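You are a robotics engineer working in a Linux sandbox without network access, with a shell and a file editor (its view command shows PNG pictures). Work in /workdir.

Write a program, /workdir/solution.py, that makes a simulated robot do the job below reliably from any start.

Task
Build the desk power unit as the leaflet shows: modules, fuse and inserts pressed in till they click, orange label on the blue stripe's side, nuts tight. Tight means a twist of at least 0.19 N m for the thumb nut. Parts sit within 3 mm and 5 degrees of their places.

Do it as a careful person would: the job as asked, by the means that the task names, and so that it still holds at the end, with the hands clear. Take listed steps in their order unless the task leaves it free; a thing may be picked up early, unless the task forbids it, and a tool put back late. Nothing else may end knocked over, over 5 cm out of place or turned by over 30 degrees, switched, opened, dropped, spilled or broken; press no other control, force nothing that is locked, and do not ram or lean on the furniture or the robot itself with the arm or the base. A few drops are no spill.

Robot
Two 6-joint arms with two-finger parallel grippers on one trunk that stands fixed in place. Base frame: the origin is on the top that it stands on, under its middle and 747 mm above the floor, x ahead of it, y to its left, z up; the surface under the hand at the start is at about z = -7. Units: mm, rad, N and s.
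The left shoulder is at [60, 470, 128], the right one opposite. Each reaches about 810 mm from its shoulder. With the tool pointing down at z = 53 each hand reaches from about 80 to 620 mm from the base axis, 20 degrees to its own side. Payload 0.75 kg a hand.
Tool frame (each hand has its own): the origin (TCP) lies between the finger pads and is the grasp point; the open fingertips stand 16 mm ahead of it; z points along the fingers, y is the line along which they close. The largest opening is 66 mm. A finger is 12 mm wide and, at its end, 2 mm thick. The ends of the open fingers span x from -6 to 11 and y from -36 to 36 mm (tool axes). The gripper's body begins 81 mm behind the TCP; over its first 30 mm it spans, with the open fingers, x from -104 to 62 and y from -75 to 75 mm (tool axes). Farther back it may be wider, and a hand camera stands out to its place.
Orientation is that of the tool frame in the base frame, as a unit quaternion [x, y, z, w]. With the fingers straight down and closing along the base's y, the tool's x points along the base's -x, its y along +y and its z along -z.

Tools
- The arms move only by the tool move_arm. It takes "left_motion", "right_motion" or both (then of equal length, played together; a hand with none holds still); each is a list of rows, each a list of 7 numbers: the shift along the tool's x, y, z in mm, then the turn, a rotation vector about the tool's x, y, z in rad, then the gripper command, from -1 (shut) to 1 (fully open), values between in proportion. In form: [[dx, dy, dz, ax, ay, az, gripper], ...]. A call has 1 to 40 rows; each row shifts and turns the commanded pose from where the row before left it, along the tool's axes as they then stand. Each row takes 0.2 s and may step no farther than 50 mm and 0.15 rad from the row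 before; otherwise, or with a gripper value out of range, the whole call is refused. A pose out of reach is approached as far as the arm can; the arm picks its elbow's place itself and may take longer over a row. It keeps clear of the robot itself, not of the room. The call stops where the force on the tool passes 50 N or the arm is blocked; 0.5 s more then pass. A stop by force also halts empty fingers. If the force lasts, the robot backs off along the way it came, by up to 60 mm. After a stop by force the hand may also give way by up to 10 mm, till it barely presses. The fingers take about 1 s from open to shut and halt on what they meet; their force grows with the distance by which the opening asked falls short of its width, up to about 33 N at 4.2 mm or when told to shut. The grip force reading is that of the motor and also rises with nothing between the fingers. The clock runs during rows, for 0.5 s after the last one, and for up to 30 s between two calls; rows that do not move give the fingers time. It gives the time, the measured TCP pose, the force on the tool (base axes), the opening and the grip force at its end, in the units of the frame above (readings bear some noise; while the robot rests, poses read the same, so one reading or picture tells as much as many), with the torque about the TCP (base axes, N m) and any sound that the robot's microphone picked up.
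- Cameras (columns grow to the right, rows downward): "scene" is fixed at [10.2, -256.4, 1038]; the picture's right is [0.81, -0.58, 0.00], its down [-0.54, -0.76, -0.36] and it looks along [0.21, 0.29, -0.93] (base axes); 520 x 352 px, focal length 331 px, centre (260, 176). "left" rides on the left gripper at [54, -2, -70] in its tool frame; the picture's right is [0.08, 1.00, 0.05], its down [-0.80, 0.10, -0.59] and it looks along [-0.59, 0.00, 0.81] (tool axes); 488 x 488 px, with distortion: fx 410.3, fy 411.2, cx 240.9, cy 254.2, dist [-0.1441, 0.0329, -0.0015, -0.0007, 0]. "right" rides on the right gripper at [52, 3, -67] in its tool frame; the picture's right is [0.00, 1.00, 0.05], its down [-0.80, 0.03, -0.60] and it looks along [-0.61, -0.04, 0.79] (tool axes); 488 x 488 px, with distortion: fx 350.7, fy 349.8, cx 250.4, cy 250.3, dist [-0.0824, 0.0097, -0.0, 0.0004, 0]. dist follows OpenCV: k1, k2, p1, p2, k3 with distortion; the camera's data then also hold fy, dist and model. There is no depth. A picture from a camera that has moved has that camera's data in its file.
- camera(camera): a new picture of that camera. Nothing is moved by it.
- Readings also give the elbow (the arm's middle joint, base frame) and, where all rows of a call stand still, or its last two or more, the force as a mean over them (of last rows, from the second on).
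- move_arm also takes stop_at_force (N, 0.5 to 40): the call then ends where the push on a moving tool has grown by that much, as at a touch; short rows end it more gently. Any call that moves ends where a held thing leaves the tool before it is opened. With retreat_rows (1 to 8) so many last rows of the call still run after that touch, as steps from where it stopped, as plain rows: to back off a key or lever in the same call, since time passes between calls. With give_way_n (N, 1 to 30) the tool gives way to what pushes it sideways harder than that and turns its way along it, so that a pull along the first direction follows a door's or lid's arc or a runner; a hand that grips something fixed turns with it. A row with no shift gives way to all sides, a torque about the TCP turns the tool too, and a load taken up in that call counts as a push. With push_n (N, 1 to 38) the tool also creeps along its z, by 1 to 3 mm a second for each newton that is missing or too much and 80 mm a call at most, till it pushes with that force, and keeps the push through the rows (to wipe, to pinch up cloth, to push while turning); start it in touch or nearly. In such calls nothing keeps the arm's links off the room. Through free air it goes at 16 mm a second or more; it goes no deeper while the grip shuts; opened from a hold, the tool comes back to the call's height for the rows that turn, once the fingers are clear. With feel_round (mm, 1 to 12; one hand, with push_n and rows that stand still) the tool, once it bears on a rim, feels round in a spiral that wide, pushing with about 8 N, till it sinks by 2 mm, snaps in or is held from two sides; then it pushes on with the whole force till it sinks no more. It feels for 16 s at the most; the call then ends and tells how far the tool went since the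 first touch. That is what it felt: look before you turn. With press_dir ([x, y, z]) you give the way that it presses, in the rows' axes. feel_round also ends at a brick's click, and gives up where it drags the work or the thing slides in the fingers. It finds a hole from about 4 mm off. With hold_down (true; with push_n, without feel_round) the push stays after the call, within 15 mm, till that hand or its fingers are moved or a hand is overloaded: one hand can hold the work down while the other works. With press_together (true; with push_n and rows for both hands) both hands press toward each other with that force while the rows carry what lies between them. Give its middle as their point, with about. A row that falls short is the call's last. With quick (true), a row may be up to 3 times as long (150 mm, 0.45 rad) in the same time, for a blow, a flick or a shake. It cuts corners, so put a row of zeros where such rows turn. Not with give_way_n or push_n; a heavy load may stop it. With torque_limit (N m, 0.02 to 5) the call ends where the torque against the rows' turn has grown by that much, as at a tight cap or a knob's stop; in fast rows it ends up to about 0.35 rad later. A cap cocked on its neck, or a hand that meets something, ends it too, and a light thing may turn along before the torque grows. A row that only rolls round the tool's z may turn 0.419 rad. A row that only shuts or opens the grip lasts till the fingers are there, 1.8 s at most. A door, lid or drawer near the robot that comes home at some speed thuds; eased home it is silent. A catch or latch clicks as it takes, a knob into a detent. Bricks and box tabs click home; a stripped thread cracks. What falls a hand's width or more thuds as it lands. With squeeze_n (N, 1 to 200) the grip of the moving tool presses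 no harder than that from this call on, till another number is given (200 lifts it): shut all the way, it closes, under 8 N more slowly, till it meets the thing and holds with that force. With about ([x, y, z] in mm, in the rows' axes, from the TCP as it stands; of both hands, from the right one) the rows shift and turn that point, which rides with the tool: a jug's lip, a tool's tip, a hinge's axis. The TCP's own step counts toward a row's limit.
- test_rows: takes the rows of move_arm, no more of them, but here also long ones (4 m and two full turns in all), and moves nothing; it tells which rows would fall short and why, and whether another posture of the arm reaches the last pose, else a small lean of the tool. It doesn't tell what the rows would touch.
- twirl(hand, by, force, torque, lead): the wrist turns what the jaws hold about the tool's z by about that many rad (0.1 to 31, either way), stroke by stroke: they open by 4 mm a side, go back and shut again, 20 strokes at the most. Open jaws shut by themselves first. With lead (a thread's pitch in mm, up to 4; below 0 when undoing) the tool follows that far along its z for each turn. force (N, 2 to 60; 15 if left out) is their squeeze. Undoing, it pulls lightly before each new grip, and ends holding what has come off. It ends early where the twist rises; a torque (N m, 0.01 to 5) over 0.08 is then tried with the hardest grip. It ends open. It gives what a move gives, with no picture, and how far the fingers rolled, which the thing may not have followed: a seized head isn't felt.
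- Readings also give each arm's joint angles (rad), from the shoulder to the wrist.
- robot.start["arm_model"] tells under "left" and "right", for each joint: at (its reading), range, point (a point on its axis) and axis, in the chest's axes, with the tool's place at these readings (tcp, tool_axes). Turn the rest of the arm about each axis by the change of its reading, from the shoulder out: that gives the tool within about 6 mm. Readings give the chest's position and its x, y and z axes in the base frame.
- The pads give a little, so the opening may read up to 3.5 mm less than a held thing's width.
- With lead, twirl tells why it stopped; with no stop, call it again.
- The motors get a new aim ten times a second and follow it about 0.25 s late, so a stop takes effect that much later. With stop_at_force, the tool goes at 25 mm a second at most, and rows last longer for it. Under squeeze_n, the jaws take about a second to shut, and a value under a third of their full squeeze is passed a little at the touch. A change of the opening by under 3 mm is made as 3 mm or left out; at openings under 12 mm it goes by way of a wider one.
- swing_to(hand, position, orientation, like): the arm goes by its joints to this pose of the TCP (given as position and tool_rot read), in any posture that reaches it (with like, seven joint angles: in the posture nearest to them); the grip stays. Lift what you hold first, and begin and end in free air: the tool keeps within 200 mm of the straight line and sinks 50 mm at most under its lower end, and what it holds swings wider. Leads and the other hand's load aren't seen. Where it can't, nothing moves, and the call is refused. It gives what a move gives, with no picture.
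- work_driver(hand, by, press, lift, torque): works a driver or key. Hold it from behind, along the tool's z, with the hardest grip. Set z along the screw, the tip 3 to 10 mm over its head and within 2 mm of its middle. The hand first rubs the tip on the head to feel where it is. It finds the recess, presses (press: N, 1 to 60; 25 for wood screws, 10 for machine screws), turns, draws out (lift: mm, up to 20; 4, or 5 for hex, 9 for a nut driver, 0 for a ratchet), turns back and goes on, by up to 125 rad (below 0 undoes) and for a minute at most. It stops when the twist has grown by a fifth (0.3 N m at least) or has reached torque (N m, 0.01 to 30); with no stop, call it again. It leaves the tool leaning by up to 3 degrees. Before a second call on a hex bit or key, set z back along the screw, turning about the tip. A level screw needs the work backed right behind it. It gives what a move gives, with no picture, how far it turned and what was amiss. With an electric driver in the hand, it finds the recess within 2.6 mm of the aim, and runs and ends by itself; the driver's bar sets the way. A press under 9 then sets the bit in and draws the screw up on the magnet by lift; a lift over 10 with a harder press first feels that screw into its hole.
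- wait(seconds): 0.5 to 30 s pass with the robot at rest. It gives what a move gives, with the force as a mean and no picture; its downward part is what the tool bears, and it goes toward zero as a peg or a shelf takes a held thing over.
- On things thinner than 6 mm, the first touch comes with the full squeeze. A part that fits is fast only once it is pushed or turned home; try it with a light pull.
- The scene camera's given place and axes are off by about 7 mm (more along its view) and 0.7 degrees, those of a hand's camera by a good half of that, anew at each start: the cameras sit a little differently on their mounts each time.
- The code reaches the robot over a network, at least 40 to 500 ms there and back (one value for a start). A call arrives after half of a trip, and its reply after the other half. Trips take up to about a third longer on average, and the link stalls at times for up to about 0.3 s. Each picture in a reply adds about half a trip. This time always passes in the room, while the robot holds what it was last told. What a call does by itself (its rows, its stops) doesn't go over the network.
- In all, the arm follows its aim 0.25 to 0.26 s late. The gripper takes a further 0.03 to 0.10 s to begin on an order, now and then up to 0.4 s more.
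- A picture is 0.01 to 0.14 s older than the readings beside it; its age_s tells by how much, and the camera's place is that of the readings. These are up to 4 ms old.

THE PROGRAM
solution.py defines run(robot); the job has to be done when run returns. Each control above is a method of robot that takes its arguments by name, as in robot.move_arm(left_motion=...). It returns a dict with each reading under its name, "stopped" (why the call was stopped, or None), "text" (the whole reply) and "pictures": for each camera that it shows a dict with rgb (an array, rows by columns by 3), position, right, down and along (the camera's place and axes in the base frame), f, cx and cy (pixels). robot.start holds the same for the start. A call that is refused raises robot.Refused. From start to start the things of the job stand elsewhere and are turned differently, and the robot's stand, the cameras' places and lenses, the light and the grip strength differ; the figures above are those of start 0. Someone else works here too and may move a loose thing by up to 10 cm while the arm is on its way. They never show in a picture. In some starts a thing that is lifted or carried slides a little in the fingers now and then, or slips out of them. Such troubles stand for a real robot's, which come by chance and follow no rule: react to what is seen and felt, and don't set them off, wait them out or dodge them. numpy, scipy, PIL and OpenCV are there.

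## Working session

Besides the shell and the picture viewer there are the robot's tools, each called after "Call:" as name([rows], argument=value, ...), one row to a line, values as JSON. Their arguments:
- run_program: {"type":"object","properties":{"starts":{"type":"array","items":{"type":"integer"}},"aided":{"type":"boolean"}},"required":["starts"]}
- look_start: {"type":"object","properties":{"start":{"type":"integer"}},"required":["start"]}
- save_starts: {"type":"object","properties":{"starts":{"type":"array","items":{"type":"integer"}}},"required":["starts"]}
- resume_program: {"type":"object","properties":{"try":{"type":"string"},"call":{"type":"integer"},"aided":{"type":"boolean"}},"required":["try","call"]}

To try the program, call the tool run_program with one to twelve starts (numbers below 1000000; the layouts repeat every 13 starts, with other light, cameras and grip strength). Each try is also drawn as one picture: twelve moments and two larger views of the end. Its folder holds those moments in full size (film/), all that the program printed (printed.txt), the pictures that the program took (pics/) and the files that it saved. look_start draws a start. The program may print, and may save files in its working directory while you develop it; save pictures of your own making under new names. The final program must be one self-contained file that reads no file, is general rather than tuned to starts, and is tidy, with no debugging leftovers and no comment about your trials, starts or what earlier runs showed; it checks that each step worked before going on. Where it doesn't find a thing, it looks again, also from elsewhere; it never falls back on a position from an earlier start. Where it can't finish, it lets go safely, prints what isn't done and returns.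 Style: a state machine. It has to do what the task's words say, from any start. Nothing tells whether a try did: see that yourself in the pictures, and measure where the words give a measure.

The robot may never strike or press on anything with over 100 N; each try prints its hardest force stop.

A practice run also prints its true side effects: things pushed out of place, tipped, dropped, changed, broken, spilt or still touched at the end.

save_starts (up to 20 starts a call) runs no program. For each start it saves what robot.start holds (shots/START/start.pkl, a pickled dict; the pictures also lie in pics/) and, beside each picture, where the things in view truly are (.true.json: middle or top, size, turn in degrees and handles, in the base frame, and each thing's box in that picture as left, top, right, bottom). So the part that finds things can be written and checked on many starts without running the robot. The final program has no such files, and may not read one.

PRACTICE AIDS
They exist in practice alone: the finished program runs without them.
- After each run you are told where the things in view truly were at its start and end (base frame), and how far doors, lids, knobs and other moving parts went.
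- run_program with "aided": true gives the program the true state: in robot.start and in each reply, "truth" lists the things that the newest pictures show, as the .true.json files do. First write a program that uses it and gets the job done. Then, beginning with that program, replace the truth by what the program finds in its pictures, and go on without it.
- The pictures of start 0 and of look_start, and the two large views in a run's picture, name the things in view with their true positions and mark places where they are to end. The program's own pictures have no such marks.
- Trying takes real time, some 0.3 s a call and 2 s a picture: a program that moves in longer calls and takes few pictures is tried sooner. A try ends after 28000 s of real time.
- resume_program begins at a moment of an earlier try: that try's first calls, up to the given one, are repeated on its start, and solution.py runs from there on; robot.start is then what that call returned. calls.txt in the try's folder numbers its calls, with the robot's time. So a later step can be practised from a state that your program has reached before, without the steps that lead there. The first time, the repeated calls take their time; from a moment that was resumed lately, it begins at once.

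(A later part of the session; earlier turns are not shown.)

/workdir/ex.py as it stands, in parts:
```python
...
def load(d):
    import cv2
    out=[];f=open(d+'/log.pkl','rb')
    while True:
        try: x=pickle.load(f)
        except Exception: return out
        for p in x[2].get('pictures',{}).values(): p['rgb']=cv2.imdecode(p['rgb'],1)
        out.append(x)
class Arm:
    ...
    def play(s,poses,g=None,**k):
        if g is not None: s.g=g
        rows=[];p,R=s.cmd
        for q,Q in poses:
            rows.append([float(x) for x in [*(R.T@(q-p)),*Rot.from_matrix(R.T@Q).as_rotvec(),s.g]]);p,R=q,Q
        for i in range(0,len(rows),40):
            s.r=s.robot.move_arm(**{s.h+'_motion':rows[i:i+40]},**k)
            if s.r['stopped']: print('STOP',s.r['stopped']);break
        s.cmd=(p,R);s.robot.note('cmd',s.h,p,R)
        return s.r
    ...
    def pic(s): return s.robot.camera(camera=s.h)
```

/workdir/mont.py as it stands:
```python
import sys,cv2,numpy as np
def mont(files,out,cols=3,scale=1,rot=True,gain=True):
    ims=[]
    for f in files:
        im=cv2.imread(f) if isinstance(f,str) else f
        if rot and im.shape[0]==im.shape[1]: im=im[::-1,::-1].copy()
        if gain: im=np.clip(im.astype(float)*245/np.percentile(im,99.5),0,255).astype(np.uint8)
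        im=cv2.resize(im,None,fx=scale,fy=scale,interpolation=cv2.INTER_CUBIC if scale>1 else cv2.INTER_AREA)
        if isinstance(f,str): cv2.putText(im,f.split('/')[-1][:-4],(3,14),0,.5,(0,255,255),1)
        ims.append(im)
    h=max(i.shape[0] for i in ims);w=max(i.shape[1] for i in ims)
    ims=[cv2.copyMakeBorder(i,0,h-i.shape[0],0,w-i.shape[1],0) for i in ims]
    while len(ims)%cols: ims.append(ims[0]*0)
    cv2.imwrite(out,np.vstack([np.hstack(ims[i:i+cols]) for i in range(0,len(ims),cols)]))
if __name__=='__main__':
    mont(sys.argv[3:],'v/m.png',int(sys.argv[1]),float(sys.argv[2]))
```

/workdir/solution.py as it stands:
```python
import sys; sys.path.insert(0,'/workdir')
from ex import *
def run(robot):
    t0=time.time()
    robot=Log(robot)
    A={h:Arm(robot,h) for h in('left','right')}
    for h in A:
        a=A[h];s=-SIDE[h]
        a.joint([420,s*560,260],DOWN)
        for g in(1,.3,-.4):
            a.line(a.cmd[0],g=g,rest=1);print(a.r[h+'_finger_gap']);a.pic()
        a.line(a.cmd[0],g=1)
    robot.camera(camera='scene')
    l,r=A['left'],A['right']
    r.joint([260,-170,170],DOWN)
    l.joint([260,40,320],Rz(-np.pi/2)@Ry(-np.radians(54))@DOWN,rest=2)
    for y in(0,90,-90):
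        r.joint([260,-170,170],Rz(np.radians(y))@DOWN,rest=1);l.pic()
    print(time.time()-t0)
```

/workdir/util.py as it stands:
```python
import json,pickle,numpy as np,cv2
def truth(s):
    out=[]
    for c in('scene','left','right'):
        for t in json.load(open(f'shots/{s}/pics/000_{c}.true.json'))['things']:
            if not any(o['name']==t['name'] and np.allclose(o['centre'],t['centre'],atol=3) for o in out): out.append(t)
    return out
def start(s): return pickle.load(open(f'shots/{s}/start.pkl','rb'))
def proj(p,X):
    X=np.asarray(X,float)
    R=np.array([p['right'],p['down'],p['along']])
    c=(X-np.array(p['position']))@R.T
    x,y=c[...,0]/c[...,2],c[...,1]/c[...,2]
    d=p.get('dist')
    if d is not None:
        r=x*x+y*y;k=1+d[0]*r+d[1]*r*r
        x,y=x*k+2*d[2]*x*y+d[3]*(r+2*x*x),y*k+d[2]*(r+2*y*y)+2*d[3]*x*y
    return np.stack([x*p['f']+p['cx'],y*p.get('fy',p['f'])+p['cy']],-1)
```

View /workdir/v/m.png

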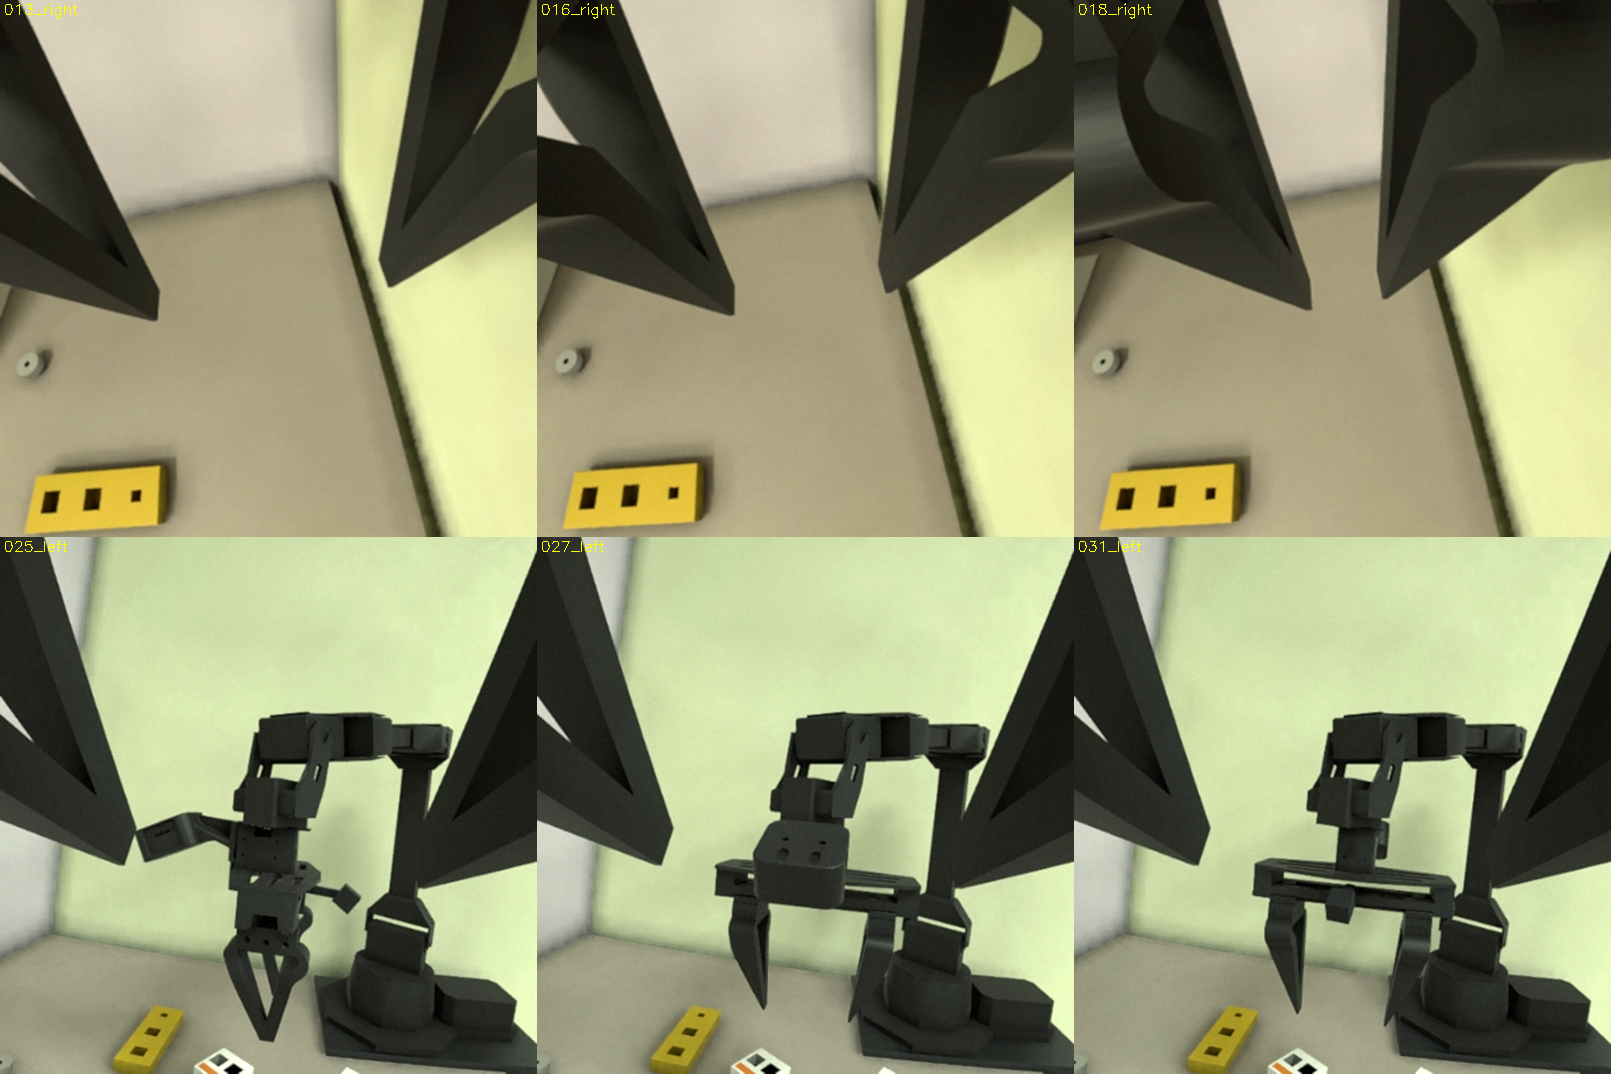

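```bash
mkdir -p /workdir/src; cd /workdir
cat > src/a_geometry.py <<'E'
import itertools

import cv2
import numpy as np
from scipy.spatial.transform import Rotation

# --------------------------------------------------------------------------------------
# Geometry: a pose is a 4 x 4 matrix, lengths are in mm and angles in rad.
# --------------------------------------------------------------------------------------

DEG = np.pi / 180
X, Y, Z = np.eye(3)


def shift(x=0.0, y=0.0, z=0.0):
    pose = np.eye(4)
    pose[:3, 3] = x, y, z
    return pose


def turn(vector):
    pose = np.eye(4)
    pose[:3, :3] = cv2.Rodrigues(np.asarray(vector, float))[0]
    return pose


def grow(scale):
    return np.diag([scale, scale, scale, 1.0])


def nudge(v):
    """The pose given by a shift and a rotation vector."""
    pose = turn(v[3:6])
    pose[:3, 3] = v[:3]
    return pose


def rotvec(pose):
    return Rotation.from_matrix(pose[:3, :3]).as_rotvec()


def unnudge(pose):
    return np.r_[pose[:3, 3], rotvec(pose)]


def inv(pose):
    return np.linalg.inv(pose)


def apply(pose, points):
    return np.asarray(points, float) @ pose[:3, :3].T + pose[:3, 3]


def place(pose):
    return pose[:3, 3].copy()


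def upright(point, yaw):
    return shift(*point) @ turn(Z * yaw)


def bearing(v):
    return float(np.arctan2(v[1], v[0]))


def yaw_of(pose):
    return bearing(pose[:3, 0])


def wrap(angle, period=2 * np.pi):
    return (angle + period / 2) % period - period / 2


def norm(v):
    return np.linalg.norm(v, axis=-1)


def unit(v):
    return v / np.maximum(norm(v), 1e-9)[..., None]


def jacobian(function, x, step=1e-5):
    """The function's value at x and its slopes there."""
    value = function(x)
    return value, np.stack([(function(x + d) - value) / step for d in np.eye(len(x)) * step], -1)
E
cat > src/b_shape.py <<'E'
# --------------------------------------------------------------------------------------
# Shapes: the edges that a thing shows, and the solids that hide what is behind it.
# --------------------------------------------------------------------------------------


class Shape:
    """Edges are rows of start, end, the normals of the two faces, and which side is darker."""

    def __init__(self):
        self.edges = np.zeros((0, 13))
        self.boxes = []
        self.drums = []

    def edge(self, a, b, face=(0, 0, 0), other=(0, 0, 0), dark=0):
        self.edges = np.vstack([self.edges, [*a, *b, *face, *other, dark]])
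        return self

    def outline(self, corners, face=Z, dark=0):
        """A figure on a face; dark is 1 where its inside is darker and -1 where lighter."""
        for a, b in zip(corners, np.roll(corners, -1, 0)):
            self.edge(a, b, face, face, dark)
        return self

    def rectangle(self, x, y, z, width, depth, dark=0):
        signs = (-1, -1), (1, -1), (1, 1), (-1, 1)
        return self.outline([(x + i * width / 2, y + j * depth / 2, z) for i, j in signs], Z, dark)

    def circle(self, x, y, z, radius, dark=0):
        return self.outline(ring(16) * radius * 1.013 + (x, y, z), Z, dark)

    def box(self, x, y, width, depth, foot, top, seen=True):
        middle = np.array([x, y, (foot + top) / 2])
        half = np.array([width, depth, top - foot]) / 2
        self.boxes.append((middle - half, middle + half))
        for (a, b, c), i, j in itertools.product(((X, Y, Z), (Y, Z, X), (Z, X, Y)), (-1, 1), (-1, 1)):
            if seen:
                corner = middle + (i * b + j * c) * half
                self.edge(corner - a * half, corner + a * half, i * b, j * c)
        return self

    def drum(self, x, y, radius, foot, top, rims=True):
        self.drums.append((x, y, radius, foot, top))
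        spokes = ring(24)
        for a, b in zip(spokes, np.roll(spokes, -1, 0)):
            for z, face in ((foot, -Z), (top, Z)) if rims else ():
                self.edge(a * radius * 1.009 + (x, y, z), b * radius * 1.009 + (x, y, z), face, unit(a + b))
        return self

    def edges_from(self, eye):
        """All edges, with the drums' sides as they show from the eye."""
        sides = []
        for x, y, radius, foot, top in self.drums:
            away = eye[:2] - (x, y)
            spread = np.arccos(min(1.0, radius / norm(away)))
            for angle in (bearing(away) - spread, bearing(away) + spread):
                at = x + radius * np.cos(angle), y + radius * np.sin(angle)
                sides.append([*at, foot, *at, top, *np.zeros(7)])
        return np.vstack([self.edges, *sides])

    def hides(self, eye, points, margin):
        """Which points lie behind the solids, these being swollen by the margin."""
        ray = points - eye + 1e-9
        hidden = np.zeros(len(points), bool)
        for low, high in self.boxes:
            a, b = (low - margin - eye) / ray, (high + margin - eye) / ray
            hidden |= np.maximum(np.minimum(a, b).max(1), 0) < np.minimum(np.maximum(a, b).min(1), 1)
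        for x, y, radius, foot, top in self.drums:
            off, flat = eye[:2] - (x, y), ray[:, :2]
            square = (flat ** 2).sum(1)
            nearest = -(flat @ off) / square
            half = np.sqrt(np.maximum(nearest ** 2 - (off @ off - (radius + margin) ** 2) / square, 0))
            a, b = (foot - margin - eye[2]) / ray[:, 2], (top + margin - eye[2]) / ray[:, 2]
            enter = np.maximum(np.maximum(np.minimum(a, b), nearest - half), 0)
            hidden |= enter < np.minimum(np.minimum(np.maximum(a, b), nearest + half), 1)
        return hidden


def ring(count):
    angles = np.arange(count) * 2 * np.pi / count
    return np.stack([np.cos(angles), np.sin(angles), 0 * angles], 1)
E
cat > src/d_picture.py <<'E'
# --------------------------------------------------------------------------------------
# Pictures, and fitting shapes to the edges in them.
# --------------------------------------------------------------------------------------


def sample(image, pixels):
    grid = pixels.astype(np.float32).reshape(len(pixels), -1, 2)
    found = cv2.remap(image, grid, None, cv2.INTER_LINEAR, borderMode=cv2.BORDER_REPLICATE)
    return found.reshape(pixels.shape[:-1] + image.shape[2:])


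class Picture:
    def __init__(self, data):
        self.rgb = np.asarray(data["rgb"], np.float32)
        self.size = np.array(self.rgb.shape[1::-1])
        self.focal = np.array([data["f"], data.get("fy", data["f"])])
        self.centre = np.array([data["cx"], data["cy"]]) - 0.5
        self.lens = np.asarray(data.get("dist", np.zeros(5)), float)
        self.pose = np.eye(4)
        axes = np.column_stack([data["right"], data["down"], data["along"]])
        self.pose[:3, :3] = Rotation.from_matrix(axes).as_matrix()
        self.pose[:3, 3] = data["position"]
        self.covered = np.zeros(self.rgb.shape[:2], np.uint8)

    def project(self, points):
        """Pixels of points in the camera's frame."""
        depth = np.maximum(points[..., 2], 1.0)
        x, y = points[..., 0] / depth, points[..., 1] / depth
        k1, k2, p1, p2, _ = self.lens
        r = np.minimum(x * x + y * y, 2.0)
        k = 1 + k1 * r + k2 * r * r
        bent = x * k + 2 * p1 * x * y + p2 * (r + 2 * x * x), y * k + p1 * (r + 2 * y * y) + 2 * p2 * x * y
        return np.stack(bent, -1) * self.focal + self.centre

    def rays(self, pixels):
        matrix = np.array([[self.focal[0], 0, self.centre[0]], [0, self.focal[1], self.centre[1]], [0, 0, 1]])
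        flat = cv2.undistortPoints(np.asarray(pixels, float).reshape(-1, 1, 2), matrix, self.lens)[:, 0]
        return np.column_stack([flat, np.ones(len(flat))])

    def shows(self, points, border=4):
        pixels = self.project(points)
        inside = (points[..., 2] > 20) & ((pixels > border) & (pixels < self.size - 1 - border)).all(-1)
        at = np.clip(pixels, 0, self.size - 1).round().astype(int)
        return inside & (self.covered[at[..., 1], at[..., 0]] == 0)


class Trace:
    """Points along the edges that a shape would show in a picture from a given view."""

    def __init__(self, picture, shape, view, screens=(), spacing=6.0):
        eye = place(inv(view))
        edges = shape.edges_from(eye)
        a, b = edges[:, :3], edges[:, 3:6]
        length = norm(picture.project(apply(view, a)) - picture.project(apply(view, b)))
        counts = np.clip(length / spacing, 1, 90).astype(int)
        index = np.repeat(np.arange(len(edges)), counts)
        part = np.concatenate([(np.arange(n) + 0.75) / (n + 0.5) for n in counts])
        points = a[index] + (b - a)[index] * part[:, None]
        to_eye = unit(eye - points)
        first, second = (edges[index, 6:9] * to_eye).sum(1), (edges[index, 9:12] * to_eye).sum(1)
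        keep = (np.maximum(first, second) >= 0) & ~shape.hides(eye, points, -0.15)
        self.whole = int(keep.sum())
        keep &= picture.shows(apply(view, points))
        for other, other_view in screens:
            into = inv(other_view) @ view
            keep &= ~other.hides(apply(into, eye), apply(into, points), 0.8)
        self.picture, self.index, self.part, self.points = picture, index[keep], part[keep], points[keep]
        self.dark = edges[self.index, 12]
        self.pixels = picture.project(apply(view, self.points))
        ahead = picture.project(apply(view, self.points + 0.05 * unit(b - a)[self.index]))
        self.along = unit(ahead - self.pixels)
        self.across = self.along[:, ::-1] * (-1, 1)
        self.share = np.minimum(length[self.index] / spacing, 1.0)
        self.offsets = self.strengths = np.zeros((0, 4))

    def search(self, reach):
        """Finds the four strongest steps in colour across the edge at each point."""
        if not len(self.points):
            return self
        steps = np.arange(-reach - 2, reach + 3.0)
        spread = self.along[:, None, None] * np.array([-2, -1, 0, 1, 2.0])[:, None] * self.share[:, None, None, None]
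        grid = self.pixels[:, None, None] + self.across[:, None, None] * steps[:, None, None] + spread
        colours = sample(self.picture.rgb, grid).mean(2)
        change = colours[:, 2:] - colours[:, :-2]
        size = norm(change) / np.sqrt(3)
        before, here, after = size[:, :-2], size[:, 1:-1], size[:, 2:]
        peak = (here >= before) & (here > after) & (change[:, 1:-1].sum(2) * self.dark[:, None] >= 0)
        contrast = here / (colours[:, 2:-2].mean(2) + 60)
        strength = peak * contrast ** 2 / (contrast ** 2 + 0.04 ** 2)
        offset = steps[2:-2] + peak * 0.5 * (after - before) / np.maximum(2 * here - before - after, 1e-3)
        best = np.argsort(-strength, 1)[:, :4]
        self.offsets, self.strengths = np.take_along_axis(offset, best, 1), np.take_along_axis(strength, best, 1)
        return self

    def moved(self, view):
        """How far the points go across their edges when seen from another view."""
        return ((self.picture.project(apply(view, self.points)) - self.pixels) * self.across).sum(1)

    def pull(self, moved, blur):
        """For each point, the way to the step that it likely belongs to, and the weight of that."""
        gaps = self.offsets - moved[:, None]
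        odds = self.strengths * np.exp(-0.5 * (gaps / blur) ** 2)
        total = odds.sum(1) + 1e-12
        return (odds * gaps).sum(1) / total, self.share * total / (total + 0.15)

    def support(self, view, blur=1.0):
        gaps = self.offsets - self.moved(view)[:, None]
        return (self.strengths * np.exp(-0.5 * (gaps / blur) ** 2)).max(1)
E
cat > dev.py <<'E'
# dev: load the src modules into one namespace
import glob as _g,sys as _s
_s.path.insert(0,'/workdir')
for _f in sorted(_g.glob('/workdir/src/*.py')): exec(compile(open(_f).read(),_f,'exec'),globals())
from ex import load
from mont import mont
import util,pickle,time
np.set_printoptions(precision=2,suppress=True,linewidth=170)
def draw(pic,items,k=2,crop=None,im=None):
    g=np.clip(pic.rgb*245/np.percentile(pic.rgb,99.5),0,255).astype(np.uint8)[:,:,::-1]
    im=cv2.resize(g,None,fx=k,fy=k,interpolation=cv2.INTER_CUBIC);P=[]
    for i,(sh,view) in enumerate(items):
        t=Trace(pic,sh,view,spacing=4);P.append(t.pixels)
        for u in t.pixels: cv2.circle(im,tuple((((u+.5)*k-.5)*16).astype(int)),14,[(0,255,0),(255,0,255),(0,255,255),(255,255,0)][i%4],-1,cv2.LINE_AA,4)
    if crop and len(P[0]):
        c=np.clip((P[0].mean(0)*k).astype(int),crop*k//2,np.array(im.shape[1::-1])-crop*k//2).astype(int);r=int(crop*k//2)
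        im=im[c[1]-r:c[1]+r,c[0]-r:c[0]+r]
    return im
E
cat > /tmp/f.py <<'E'
import sys; sys.path.insert(0,'/workdir')
from dev import *
def tool(r,h):
    T=np.eye(4);T[:3,:3]=Rotation.from_quat(r[h+'_tool_rot']).as_matrix();T[:3,3]=r[h+'_position'];return T
st=util.start(0)
for h,P in(('left',[(100,183,-1),(104,218,-1),(55,400,-1),(0,232,-1),(378,211,1),(370,245,1),(418,487,1),(487,283,1)]),):
    p=Picture(st['pictures'][h]);M=inv(tool(st,h))@p.pose
    for u,v,s in P:
        d=M[:3,:3]@p.rays([(u,v)])[0];o=M[:3,3]
        print(u,v,o+d*(s*33-o[1])/d[1],o+d*(s*35-o[1])/d[1],o+d*(s*42-o[1])/d[1])
for i in range(0,20,2):
    st=util.start(i)
    print([unnudge(inv(tool(st,h))@Picture(st['pictures'][h]).pose) for h in('left','right')])
E
python3 /tmp/f.py
```

```text
100 183 [ 14.06 -33.     5.23] [ 11.41 -35.    10.19] [  2.11 -42.    27.55]
104 218 [  5.44 -33.     5.11] [  2.22 -35.    10.06] [ -9.04 -42.    27.39]
55 400 [-11.52 -33.   -30.76] [-15.84 -35.   -28.15] [-30.97 -42.   -18.99]
0 232 [ 24.96 -33.   -30.51] [ 23.02 -35.   -27.88] [ 16.21 -42.   -18.67]
378 211 [ 4.56 33.   22.86] [ 1.72 35.   28.17] [-8.24 42.   46.75]
370 245 [-4.99 33.   20.94] [-8.37 35.   26.15] [-20.22  42.    44.35]
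418 487 [-14.42  33.   -39.62] [-18.34  35.   -37.85] [-32.06  42.   -31.65]
487 283 [ 22.11  33.   -27.25] [ 20.26  35.   -24.78] [ 13.79  42.   -16.13]
[array([ 54.8 ,  -2.32, -70.88,  -0.47,  -0.51,   1.42]), array([ 51.63,   2.79, -67.43,  -0.47,  -0.55,   1.5 ])]
[array([ 44.43,   1.12, -68.26,  -0.55,  -0.51,   1.43]), array([ 44.15,   7.25, -66.52,  -0.51,  -0.47,   1.58])]
[array([ 47.81,  -1.57, -72.15,  -0.55,  -0.5 ,   1.45]), array([ 45.27,   6.99, -68.1 ,  -0.47,  -0.52,   1.68])]
[array([ 47.49,  -5.27, -72.41,  -0.5 ,  -0.44,   1.35]), array([ 55.27,   8.37, -71.55,  -0.49,  -0.56,   1.49])]
[array([ 49.84, -10.14, -67.95,  -0.53,  -0.53,   1.4 ]), array([ 55.06,   5.86, -70.94,  -0.52,  -0.53,   1.62])]
[array([ 50.47,  -2.72, -72.93,  -0.49,  -0.46,   1.44]), array([ 52.66,  -1.51, -68.26,  -0.51,  -0.45,   1.66])]
[array([ 45.41,  -7.48, -70.81,  -0.54,  -0.52,   1.35]), array([ 53.63,   9.16, -70.69,  -0.51,  -0.59,   1.64])]
[array([ 46.81,   2.1 , -70.01,  -0.49,  -0.54,   1.42]), array([ 53.07,   2.76, -67.92,  -0.47,  -0.41,   1.52])]
[array([ 49.92,  -0.85, -68.41,  -0.47,  -0.35,   1.52]), array([ 51.71,   1.2 , -71.41,  -0.51,  -0.54,   1.47])]
[array([ 47.53,  -7.83, -71.85,  -0.46,  -0.57,   1.37]), array([ 46.56,  -1.97, -69.62,  -0.48,  -0.41,   1.56])]
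```

Call:
save_starts(starts=[20,21,22,23,24,25,26,27,28,29,30,31,32,33,34,35,36,37,38,39])

```text
shots/20: start.pkl, pics/000_scene.true.json, pics/000_right.true.json, pics/000_left.true.json
shots/21: start.pkl, pics/000_scene.true.json, pics/000_right.true.json, pics/000_left.true.json
shots/22: start.pkl, pics/000_scene.true.json, pics/000_right.true.json, pics/000_left.true.json
shots/23: start.pkl, pics/000_scene.true.json, pics/000_right.true.json, pics/000_left.true.json
shots/24: start.pkl, pics/000_scene.true.json, pics/000_right.true.json, pics/000_left.true.json
shots/25: start.pkl, pics/000_scene.true.json, pics/000_right.true.json, pics/000_left.true.json
shots/26: start.pkl, pics/000_scene.true.json, pics/000_right.true.json, pics/000_left.true.json
shots/27: start.pkl, pics/000_scene.true.json, pics/000_right.true.json, pics/000_left.true.json
shots/28: start.pkl, pics/000_scene.true.json, pics/000_right.true.json, pics/000_left.true.json
shots/29: start.pkl, pics/000_scene.true.json, pics/000_right.true.json, pics/000_left.true.json
shots/30: start.pkl, pics/000_scene.true.json, pics/000_right.true.json, pics/000_left.true.json
shots/31: start.pkl, pics/000_scene.true.json, pics/000_right.true.json, pics/000_left.true.json
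shots/32: start.pkl, pics/000_scene.true.json, pics/000_right.true.json, pics/000_left.true.json
shots/33: start.pkl, pics/000_scene.true.json, pics/000_right.true.json, pics/000_left.true.json
shots/34: start.pkl, pics/000_scene.true.json, pics/000_right.true.json, pics/000_left.true.json
shots/35: start.pkl, pics/000_scene.true.json, pics/000_right.true.json, pics/000_left.true.json
shots/36: start.pkl, pics/000_scene.true.json, pics/000_right.true.json, pics/000_left.true.json
shots/37: start.pkl, pics/000_scene.true.json, pics/000_right.true.json, pics/000_left.true.json
shots/38: start.pkl, pics/000_scene.true.json, pics/000_right.true.json, pics/000_left.true.json
shots/39: start.pkl, pics/000_scene.true.json, pics/000_right.true.json, pics/000_left.true.json
```

```bash
cd /workdir; cat >> src/d_picture.py <<'E'


class Fit:
    """Finds the numbers x at which the shapes, seen from views(x), lie on the picture's edges."""

    def __init__(self, picture, shapes, views, x, prior, reach=6, screens=()):
        x = np.array(x, float)
        for reach in (reach, max(3, reach // 2), 3):
            seen = list(zip(shapes, views(x)))
            traces = [Trace(picture, *one, [s for s in seen if s is not one] + list(screens)).search(reach)
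                      for one in seen]
            cuts = np.cumsum([len(t.points) for t in traces])

            def everything(v):
                return np.concatenate([t.moved(view) for t, view in zip(traces, views(v))] + [prior(v)])

            base, slopes = jacobian(everything, x)
            step = np.zeros(len(x))
            for blur in np.geomspace(reach / 2, max(0.6, reach / 6), 6):
                *moved, doubt = np.split(base + slopes @ step, cuts)
                pulls = [t.pull(m, blur) for t, m in zip(traces, moved)]
                wanted = np.concatenate([p[0] for p in pulls] + [-doubt])
                weights = np.concatenate([p[1] / (0.5 + blur ** 2) for p in pulls] + [np.ones(len(doubt))])
                self.information = slopes.T @ (weights[:, None] * slopes)
                step += np.linalg.solve(self.information, slopes.T @ (weights * wanted))
            x += step
        self.x, self.views, self.doubt = x, views(x), float(norm(prior(x)))
        self.evidence = slopes[:cuts[-1]].T @ (weights[:cuts[-1], None] * slopes[:cuts[-1]])
        self.traces = traces
        self.counts = [float(t.share.sum()) for t in traces]
        self.hits = [float(t.support(view) @ t.share) for t, view in zip(traces, self.views)]
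        self.quality = sum(self.hits) / (sum(self.counts) + 3)
E
cat >> dev.py <<'E'
def tool(r,h):
    T=np.eye(4);T[:3,:3]=Rotation.from_quat(r[h+'_tool_rot']).as_matrix();T[:3,3]=r[h+'_position'];return T
def dimfit(make,d,dsig,obs,rounds=4,reach=4):
    """obs: list of [pic, viewfn(x), x, priorfn]; joint fit of dims d and per-picture x"""
    d=np.array(d,float);d0=d.copy();dsig=np.array(dsig,float)
    for it in range(rounds):
        sh=make(d);shs=[make(d+e) for e in np.eye(len(d))*1e-3]
        H=np.diag(1/dsig**2);g=(d0-d)/dsig**2;Q=[]
        blur=max(.8,reach/2*.6**it)
        for o in obs:
            pic,vf,x,pr=o[:4]
            v=vf(x);t=Trace(pic,sh,v,spacing=4).search(int(max(3,blur*2.5)));eye=place(inv(v))
            if len(t.points)<5: continue
            def mv(s):
                e=s.edges_from(eye)[t.index];P=e[:,:3]+(e[:,3:6]-e[:,:3])*t.part[:,None]
                return ((pic.project(apply(v,P))-t.pixels)*t.across).sum(1)
            Jd=np.stack([mv(s)/1e-3 for s in shs],1)
            m,Jx=jacobian(lambda y:t.moved(vf(y)),x);p,Jp=jacobian(pr,x)
            r,w=t.pull(m,blur)
            A=Jx.T@(w[:,None]*Jx)+Jp.T@Jp;B=Jx.T@(w[:,None]*Jd);a=Jx.T@(w*r)-Jp.T@p
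            H+=Jd.T@(w[:,None]*Jd)-B.T@np.linalg.solve(A,B);g+=Jd.T@(w*r)-B.T@np.linalg.solve(A,a)
            Q.append((o,A,B,a,t.support(v).mean()))
        s=np.linalg.solve(H,g);d+=s
        for o,A,B,a,_ in Q: o[2]=o[2]+np.linalg.solve(A,a-B@s)
    print('dims',d,'\n  +-',np.sqrt(np.diag(inv(H))),'q %.2f'%np.mean([q[-1] for q in Q]))
    return d
E
cat > /tmp/f.py <<'E'
import sys; sys.path.insert(0,'/workdir')
from dev import *
def make(d,gap=66):
    s=Shape()
    for sg in(-1,1):
        P=np.array([(d[0],0,-30),(d[1],0,d[3]),(d[2],0,d[3]),(d[2],d[4],d[3]),(d[5],d[6],-10)])
        P[:,1]=(P[:,1]+gap/2+d[7])*sg
        for a,b in zip(P,P[1:]): s.edge(a,b,dark=-sg)
    return s
d=[-13.5,-3.5,4.5,15.5,1.5,14,7.5,0]
obs=[];sig=np.array([2.5,2.5,3,.007,.007,.007])
t0=time.time()
for i in range(40):
    st=util.start(i)
    for h in('left','right'):
        p=Picture(st['pictures'][h]);V=inv(p.pose)@tool(st,h)
        vf=lambda x,V=V:nudge(x)@V
        sh=make(d)
        t=Trace(p,sh,V).search(40)
        _,J=jacobian(lambda x:t.moved(vf(x)),np.zeros(6))
        G=np.array(list(itertools.product(np.arange(-8,8.1,.8),np.arange(-8,8.1,.8),np.arange(-12,12.1,1.5))))
        m=G@J[:,:3].T
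        sc=(t.strengths**2*np.exp(-.5*((t.offsets-m[:,:,None])/3)**2)).max(2).sum(1)
        x=np.r_[G[sc.argmax()],0,0,0]
        f=Fit(p,[sh],lambda x:[vf(x)],x,lambda x:x/sig,10)
        obs.append([p,vf,f.x,lambda x:x/sig])
print(time.time()-t0)
for k in range(3):
    d=dimfit(make,d,[5,5,5,3,2,5,5,.01],obs,6,10)
    sh=make(d)
    F=[Fit(o[0],[sh],lambda x:[o[1](x)],o[2],o[3],10) for o in obs]
    for o,f in zip(obs,F): o[2]=f.x
X_=np.array([o[2] for o in obs]);X_[:,3:]/=DEG;print(X_.mean(0),X_.std(0));print(np.sort([f.quality for f in F])[:20])
print(np.sqrt(np.diag(inv(F[0].information))))
I=np.argsort([f.quality for f in F])[[0,1,2,40]]
mont([draw(obs[i][0],[(sh,F[i].views[0])])[200:800] for i in I],'v/m.png',2,.75,rot=False,gain=False)
E
python3 /tmp/f.py
```

```text
4.1610190868377686
dims [-9.63 -2.15  7.91 16.01  1.53 14.78  8.01 -0.  ] 
  +- [0.31 0.31 0.31 0.32 0.08 0.31 0.26 0.01] q 0.95
dims [-9.56 -2.11  7.96 15.96  1.52 14.83  8.01 -0.  ] 
  +- [0.31 0.31 0.31 0.32 0.08 0.31 0.26 0.01] q 0.96
dims [-9.56 -2.11  7.96 15.96  1.52 14.83  8.01 -0.  ] 
  +- [0.31 0.31 0.31 0.32 0.08 0.31 0.26 0.01] q 0.96
[-0.48 -0.03 -0.07 -0.01 -0.03 -0.04] [2.04 2.12 4.28 0.5  0.71 0.31]
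[0.79 0.8  0.87 0.87 0.88 0.88 0.89 0.89 0.89 0.9  0.9  0.9  0.9  0.9  0.91 0.91 0.91 0.91 0.91 0.91]
[0.26 0.27 0.11 0.   0.   0.  ]
```

View /workdir/v/m.png

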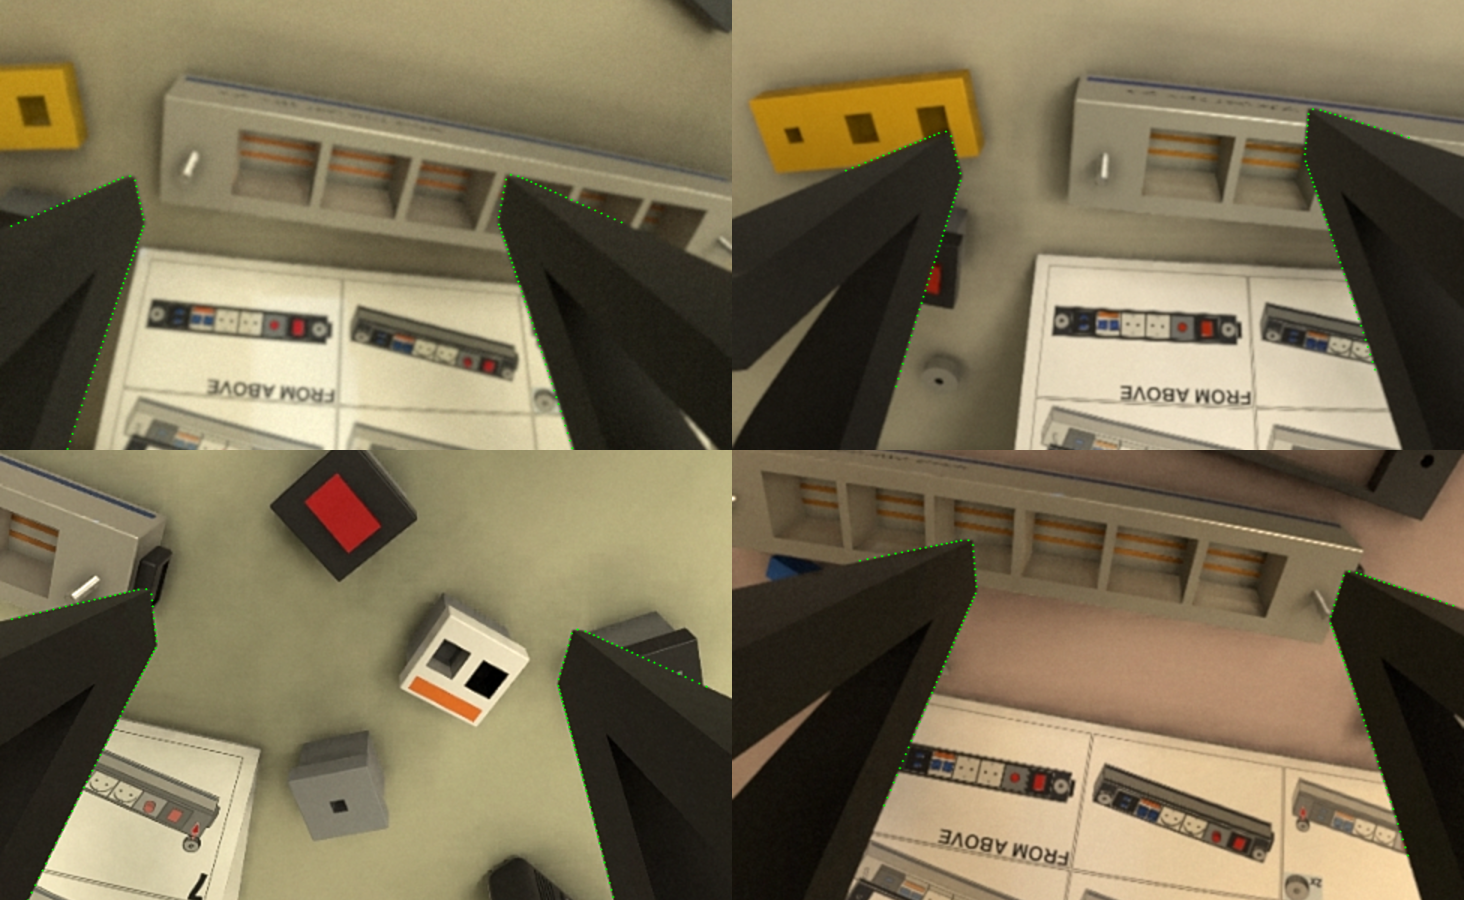

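```bash
cd /workdir; python3 - <<'E'
s=open('src/d_picture.py').read()
s=s.replace('''

class Trace:''','''
    @functools.cached_property
    def edge_maps(self):
        """At half size, how much of a sharp edge is near each pixel, for each of eight directions."""
        smooth = cv2.GaussianBlur(self.rgb, (0, 0), 0.9)
        du, dv = (cv2.Sobel(smooth, -1, *order) / 4 for order in ((1, 0), (0, 1)))
        size = np.sqrt((du * du + dv * dv).mean(2))
        angle = np.arctan2(2 * (du * dv).sum(2), (du * du - dv * dv).sum(2)) / 2
        ridge = cv2.morphologyEx(size, cv2.MORPH_TOPHAT, np.ones((7, 7), np.uint8))
        contrast = ridge / (smooth.mean(2) + 60)
        strength = contrast ** 2 / (contrast ** 2 + 0.03 ** 2) * (self.covered == 0)
        maps = []
        for direction in np.arange(8) * np.pi / 8:
            near = (strength * np.cos(angle - direction) ** 12).astype(np.float32)
            near = cv2.GaussianBlur(cv2.dilate(near, np.ones((3, 3), np.uint8)), (0, 0), 1.0)
            maps.append(near[::2, ::2].copy())
        return maps


class Trace:''',1)
s=s.replace('''    def moved(self, view):''','''    def slide(self, reach):
        """The best score within so many pixels, and the turn of the camera's frame that leads there."""
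        half = reach // 2
        total = np.zeros((2 * half + 1, 2 * half + 1), np.float32)
        maps = [np.pad(m, half) for m in self.picture.edge_maps]
        directions = np.round(np.arctan2(self.across[:, 1], self.across[:, 0]) * 8 / np.pi).astype(int) % 8
        for (u, v), direction, share in zip(np.round(self.pixels / 2).astype(int), directions, self.share):
            total += share * maps[direction][v:v + 2 * half + 1, u:u + 2 * half + 1]
        _, best, _, at = cv2.minMaxLoc(total)
        middle = self.pixels.mean(0) if len(self.pixels) else self.picture.centre
        was, now = unit(self.picture.rays([middle, middle + 2 * (np.array(at) - half)]))
        return best / (self.share.sum() + 3), turn(np.cross(was, now))

    def moved(self, view):''',1)
open('src/d_picture.py','w').write(s)
s=open('src/a_geometry.py').read()
open('src/a_geometry.py','w').write('import functools\n'+s)
E
cat > dims.py <<'E'
from dev import *
def trough(d):
    L,W,H,bx,by,p,sx,sr,st,gl,gw,g0,g1,s0,s1,sl=d
    s=Shape().box(0,0,L,W,0,H).box(-L/2-gl/2,0,gl,gw,g0,g1)
    for i in range(6): s.rectangle((i-2.5)*p,0,H,bx,by)
    for i in(-1,1): s.drum(i*sx,0,sr,H,st,rims=False)
    s.outline([(-sl,-W/2,s0),(sl,-W/2,s0),(sl,-W/2,s1),(-sl,-W/2,s1)],-Y,1)
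    return s
def module(d): return Shape().box(0,0,d[0],d[0],d[1],d[2]).box(0,0,d[3],d[3],d[4],d[1])
def switch(d):
    s=module(d);w,l,z0,z1=d[5:]
    return s.outline([(-w/2,-l/2,z0),(w/2,-l/2,z0),(w/2,l/2,z1),(-w/2,l/2,z1)])
def fusem(d): return module(d).rectangle(0,0,d[2],d[5],d[6],1)
def socket(d): return module(d).circle(0,0,d[2],d[5]).circle(d[6],0,d[8],d[7],1).circle(-d[6],0,d[8],d[7],1)
def data(d): return module(d).rectangle(d[5],d[6],d[2],d[7],d[8],1).rectangle(-d[5],d[6],d[2],d[7],d[8],1).rectangle(0,d[9],d[2],d[10],d[11],1)
def charger(d): return module(d).rectangle(0,d[5],d[2],d[6],d[7],-1).rectangle(0,-d[5],d[2],d[6],d[7],-1)
def frame(d):
    L,W,H,wl,ww,hx,hr=d
    return Shape().box(0,0,L,W,0,H).rectangle(0,0,H,wl,ww).circle(hx,0,H,hr).circle(-hx,0,H,hr)
def nut(d): return Shape().drum(0,0,d[0],0,d[1]).circle(0,0,d[1],d[2],1)
def insert(d): return Shape().box(0,0,d[0],d[1],d[2],d[3]).box(0,0,d[4],d[5],d[6],d[2])
def fuse(d): return Shape().drum(0,0,d[0],d[1],d[2]).drum(0,0,d[3],3,d[1],rims=False)
M=[44.1,30.5,42.2,36,2];MS=[.01,3,.01,3,3]
K={'socket trough':(trough,[338,57,36,37,37,45,152,3,64,9,30,6,30,4,8,160],[.01,1,3,3,3,2,3,1,.01,2,5,5,5,3,3,5]),
'switch module':(switch,M+[17,27,44,44],MS+[3]*4),'fuse module':(fusem,M+[8,8],MS+[2,2]),
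'socket module':(socket,M+[18.5,9.3,2.5,41],MS+[2]*4),'data module':(data,M+[10.3,4.5,15,17,-14,37,8],MS+[2]*7),
'charger module':(charger,M+[9,14,7],MS+[2]*3),'cover frame':(frame,[338,57,12,271,45.5,152,3.5],[.01,1,2,3,2,3,1]),
'thumb nut':(nut,[12.7,13.7,3],[.01,2,1]),'network insert':(insert,[17.2,19,18.5,29.4,14.5,16.3,2],[1,.01,2,.01,2,2,3]),'fuse carrier':(fuse,[8.4,19,30.3,3.4],[.01,2,.01,1])}
def tpose(t):
    T=upright(t['centre'],t['yaw']*DEG)
    if t['name']=='socket trough': T=T@shift(4.5)
    if t['tilt']>60: T=T@turn(Y*t['tilt']*DEG)
    return T@shift(z=-t['size'][2]/2)
def pictures(runs):
    for d in runs:
        name=None
        for n,k,r in load(d):
            if n in('move_arm','start'): last=r
            if n=='note' and k[0]=='pic': name=k[1]
            if n=='camera' and k['camera']!='scene': h=k['camera'];yield h,Picture(r['pictures'][h]),last,name
def cover(p,V,gap):
    for sg in(-1,1):
        P=np.array([(-15,0,-62),(-9.6,0,-30),(-2.1,0,16),(8,0,16),(8,1.5,16),(14.8,8,-10),(24,16,-25),(24,30,-45),(0,30,-62)],float);P[:,1]=(P[:,1]+gap/2)*sg
        cv2.fillPoly(p.covered,[p.project(apply(V,P)).round().astype(np.int32)],1)
    p.covered=cv2.dilate(p.covered,np.ones((9,9),np.uint8))
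def fingers(gap,d=[-9.56,-2.11,7.96,15.96,1.52,14.83,8.01,0]):
    s=Shape()
    for sg in(-1,1):
        P=np.array([(d[0],0,-30),(d[1],0,d[3]),(d[2],0,d[3]),(d[2],d[4],d[3]),(d[5],d[6],-10)])
        P[:,1]=(P[:,1]+gap/2+d[7])*sg
        for a,b in zip(P,P[1:]): s.edge(a,b,dark=-sg)
    return s
def mount(p,V,gap):
    vf=lambda x:nudge(x)@V;sh=fingers(gap);t=Trace(p,sh,V).search(40);_,J=jacobian(lambda x:t.moved(vf(x)),np.zeros(6))
    G=np.array(list(itertools.product(np.arange(-8,8.1,.8),np.arange(-8,8.1,.8),np.arange(-12,12.1,1.5))))
    sc=(t.strengths**2*np.exp(-.5*((t.offsets-(G@J[:,:3].T)[:,:,None])/3)**2)).max(2).sum(1)
    return Fit(p,[sh],lambda x:[vf(x)],np.r_[G[sc.argmax()],0,0,0],lambda x:x/[2.2,2.2,4.4,.007,.007,.007],10)
if __name__=='__main__':
    PP=list(pictures(['runs/004_start0','runs/006_start0']));T=util.truth(0);st=util.start(0)
    MV={}
    for h in('left','right'):
        p=Picture(st['pictures'][h]);MV[h]=mount(p,inv(p.pose)@tool(st,h),66).views[0]
    for h,p,r,n in PP[-39:]+list(pictures(['runs/007_start10'])):
        if r[h+'_finger_gap']>10 and 'mount' in sys.argv: f=mount(p,inv(p.pose)@tool(r,h),r[h+'_finger_gap']);print(h,r[h+'_finger_gap'],f.x*[1,1,1,57,57,57],unnudge(inv(p.pose)@tool(r,h))*[1,1,1,57,57,57],'%.2f'%f.quality)
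    if 'mount' in sys.argv: sys.exit()
    for h,p,r,n in PP: cover(p,MV[h],r[h+'_finger_gap'])
    ims=[];out={}
    for name,(mk,d,ds) in K.items():
        obs=[];sh=mk(d)
        for h,p,r,n in PP:
            if not(n==name or (n is None and name in('socket trough','cover frame'))): continue
            H=tool(r,h);t=min((t for t in T if t['name']==name),key=lambda t:norm(place(H)-t['centre']));O=tpose(t)
            if len(Trace(p,sh,MV[h]@inv(H)@O).points)<(20 if n==name else 120): continue
            C=[]
            for a,z in itertools.product((-4,-2,0,2,4),(-8,-4,0,4,8)):
                V=MV[h]@inv(H@turn(Z*a*DEG)@shift(z=z))@O;s,R=Trace(p,sh,V).slide(70);C.append((s,R@V))
            V=max(C,key=lambda c:c[0])[1]
            vf=lambda x,h=h,H=H,O=O:MV[h]@inv(H@nudge(x))@O
            x=unnudge(inv(H)@O@inv(V)@MV[h]);pr=lambda x:x/[10,10,10,.08,.08,.08]
            f=Fit(p,[sh],lambda x:[vf(x)],x,pr,12)
            obs.append([p,vf,f.x,pr,h,r])
        print(name,len(obs))
        d=dimfit(mk,d,ds,obs,8,8);sh=mk(d)
        for o in obs: f=Fit(o[0],[sh],lambda x:[o[1](x)],o[2],o[3],10);o[2]=f.x
        d=dimfit(mk,d,ds,obs,5,4);sh=mk(d)
        out[name]=[(o[4],o[5],o[2],Fit(o[0],[sh],lambda x:[o[1](x)],o[2],o[3],3).quality) for o in obs]
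        for o in obs[:2 if name in('socket trough','network insert') else 1]: ims.append(cv2.resize(draw(o[0],[(sh,o[1](o[2]))],crop=400 if d[0]>100 else 220 if d[0]>40 else 130),(440,440)))
    pickle.dump(out,open('/tmp/out.pkl','wb'))
    mont(ims,'v/m.png',4,.85,rot=False,gain=False)
E
sed -i '1a import sys' dims.py; time python3 dims.py | awk 'NR%5!=2 && NR%5!=3 && NR%5!=0 || /q 0/ && NR%5==0 {print}' | sed 's/+-.*q/q/'; python3 dims.py mount | awk 'NR<8 || NR>38'
```

```text
socket trough 30
dims [338.    56.45  36.45  40.18  36.21  45.29 152.77   2.12  64.     8.51  30.79   7.59  28.98   4.16   9.54 165.5 ] 
  q 0.84
switch module 4
dims [44.1  31.01 42.2  36.39 -0.28 17.98 27.43 46.57 44.15] 
  q 0.79
fuse module 4
dims [44.1  29.66 42.2  36.78  3.07  8.34  8.27] 
  q 0.61
socket module 8
dims [44.1  29.64 42.2  37.06 -0.5  18.94  9.3   2.5  41.  ] 
  q 0.79
data module 4
dims [ 44.1   29.34  42.2   37.04   0.8   10.75   3.18  14.86  16.31 -15.56  37.89   7.97] 
  q 0.79
charger module 4
dims [44.1  29.16 42.2  37.07  1.19  8.96 15.37  7.83] 
  q 0.82
cover frame 27
dims [338.    56.32  11.82 272.83  45.89 153.56   3.34] 
  q 0.84
thumb nut 8
dims [12.7   9.51  3.18] 
  q 0.77
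network insert 8
dims [18.07 19.   17.51 29.4  12.94 19.55  0.03] 
  q 0.52
fuse carrier 4
dims [ 8.4  18.51 30.3   4.07] 
  q 0.83
right 66.0 [-1.63 -2.05  2.05 -0.42 -0.62 -0.53] [  0.65   0.56  84.9   26.87  31.06 -85.26] 0.94
right 66.0 [-1.66 -1.94  1.9  -0.5  -0.68 -0.6 ] [  0.76   0.33  85.01  26.83  31.22 -85.22] 0.86
right 66.0 [-1.52 -1.85  2.04 -0.47 -0.7  -0.67] [  0.64   0.27  84.94  26.74  31.18 -85.18] 0.93
right 66.0 [-1.81 -1.87  1.88 -0.43 -0.66 -0.56] [  0.88   0.36  85.05  26.78  31.18 -85.26] 0.94
right 43.1 [-3.9  -1.71 -0.44 -0.67  0.68 -0.01] [  0.88   0.36  85.05  26.78  31.18 -85.26] 0.64
right 20.1 [ -3.44   1.44 -16.12  -0.79   0.83   0.97] [  0.88   0.36  85.05  26.78  31.18 -85.26] 0.42
right 65.4 [-1.77 -2.16  1.68 -0.56 -0.72 -0.7 ] [  0.93   0.48  85.06  26.75  31.26 -85.13] 0.95
left 43.0 [  3.15  -0.03 -13.06  -0.11  -0.68   0.23] [ -1.18  -0.47  88.86  27.95  26.17 -82.11] 0.73
left 20.0 [  4.28  -1.96 -13.13  -0.79  -1.05  -1.22] [ -1.41  -0.37  88.91  27.98  26.12 -82.11] 0.50
right 66.0 [-1.41 -0.19  4.85 -0.66  0.43  0.07] [  3.03   4.03  85.62  28.76  25.86 -94.51] 0.93
right 43.0 [ 0.18 -0.02  1.09 -0.92 -0.7  -0.5 ] [  2.98   4.1   85.52  28.77  25.81 -94.52] 0.63
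right 20.0 [ -0.47   1.61 -11.44  -0.94  -0.28  -0.65] [  2.93   4.17  85.49  28.8   25.86 -94.56] 0.33
left 66.0 [  0.62   1.23 -11.98   0.77   0.65   0.29] [ -1.15  -0.47  88.68  28.    26.12 -82.07] 0.84
left 66.0 [  0.62   1.2  -11.96   0.76   0.66   0.29] [ -1.15  -0.47  88.68  28.    26.12 -82.07] 0.84
left 66.0 [  0.61   1.2  -11.96   0.76   0.66   0.28] [ -1.15  -0.47  88.68  28.    26.12 -82.07] 0.84
real	0m26.615s
user	0m26.367s
sys	0m0.499s
```

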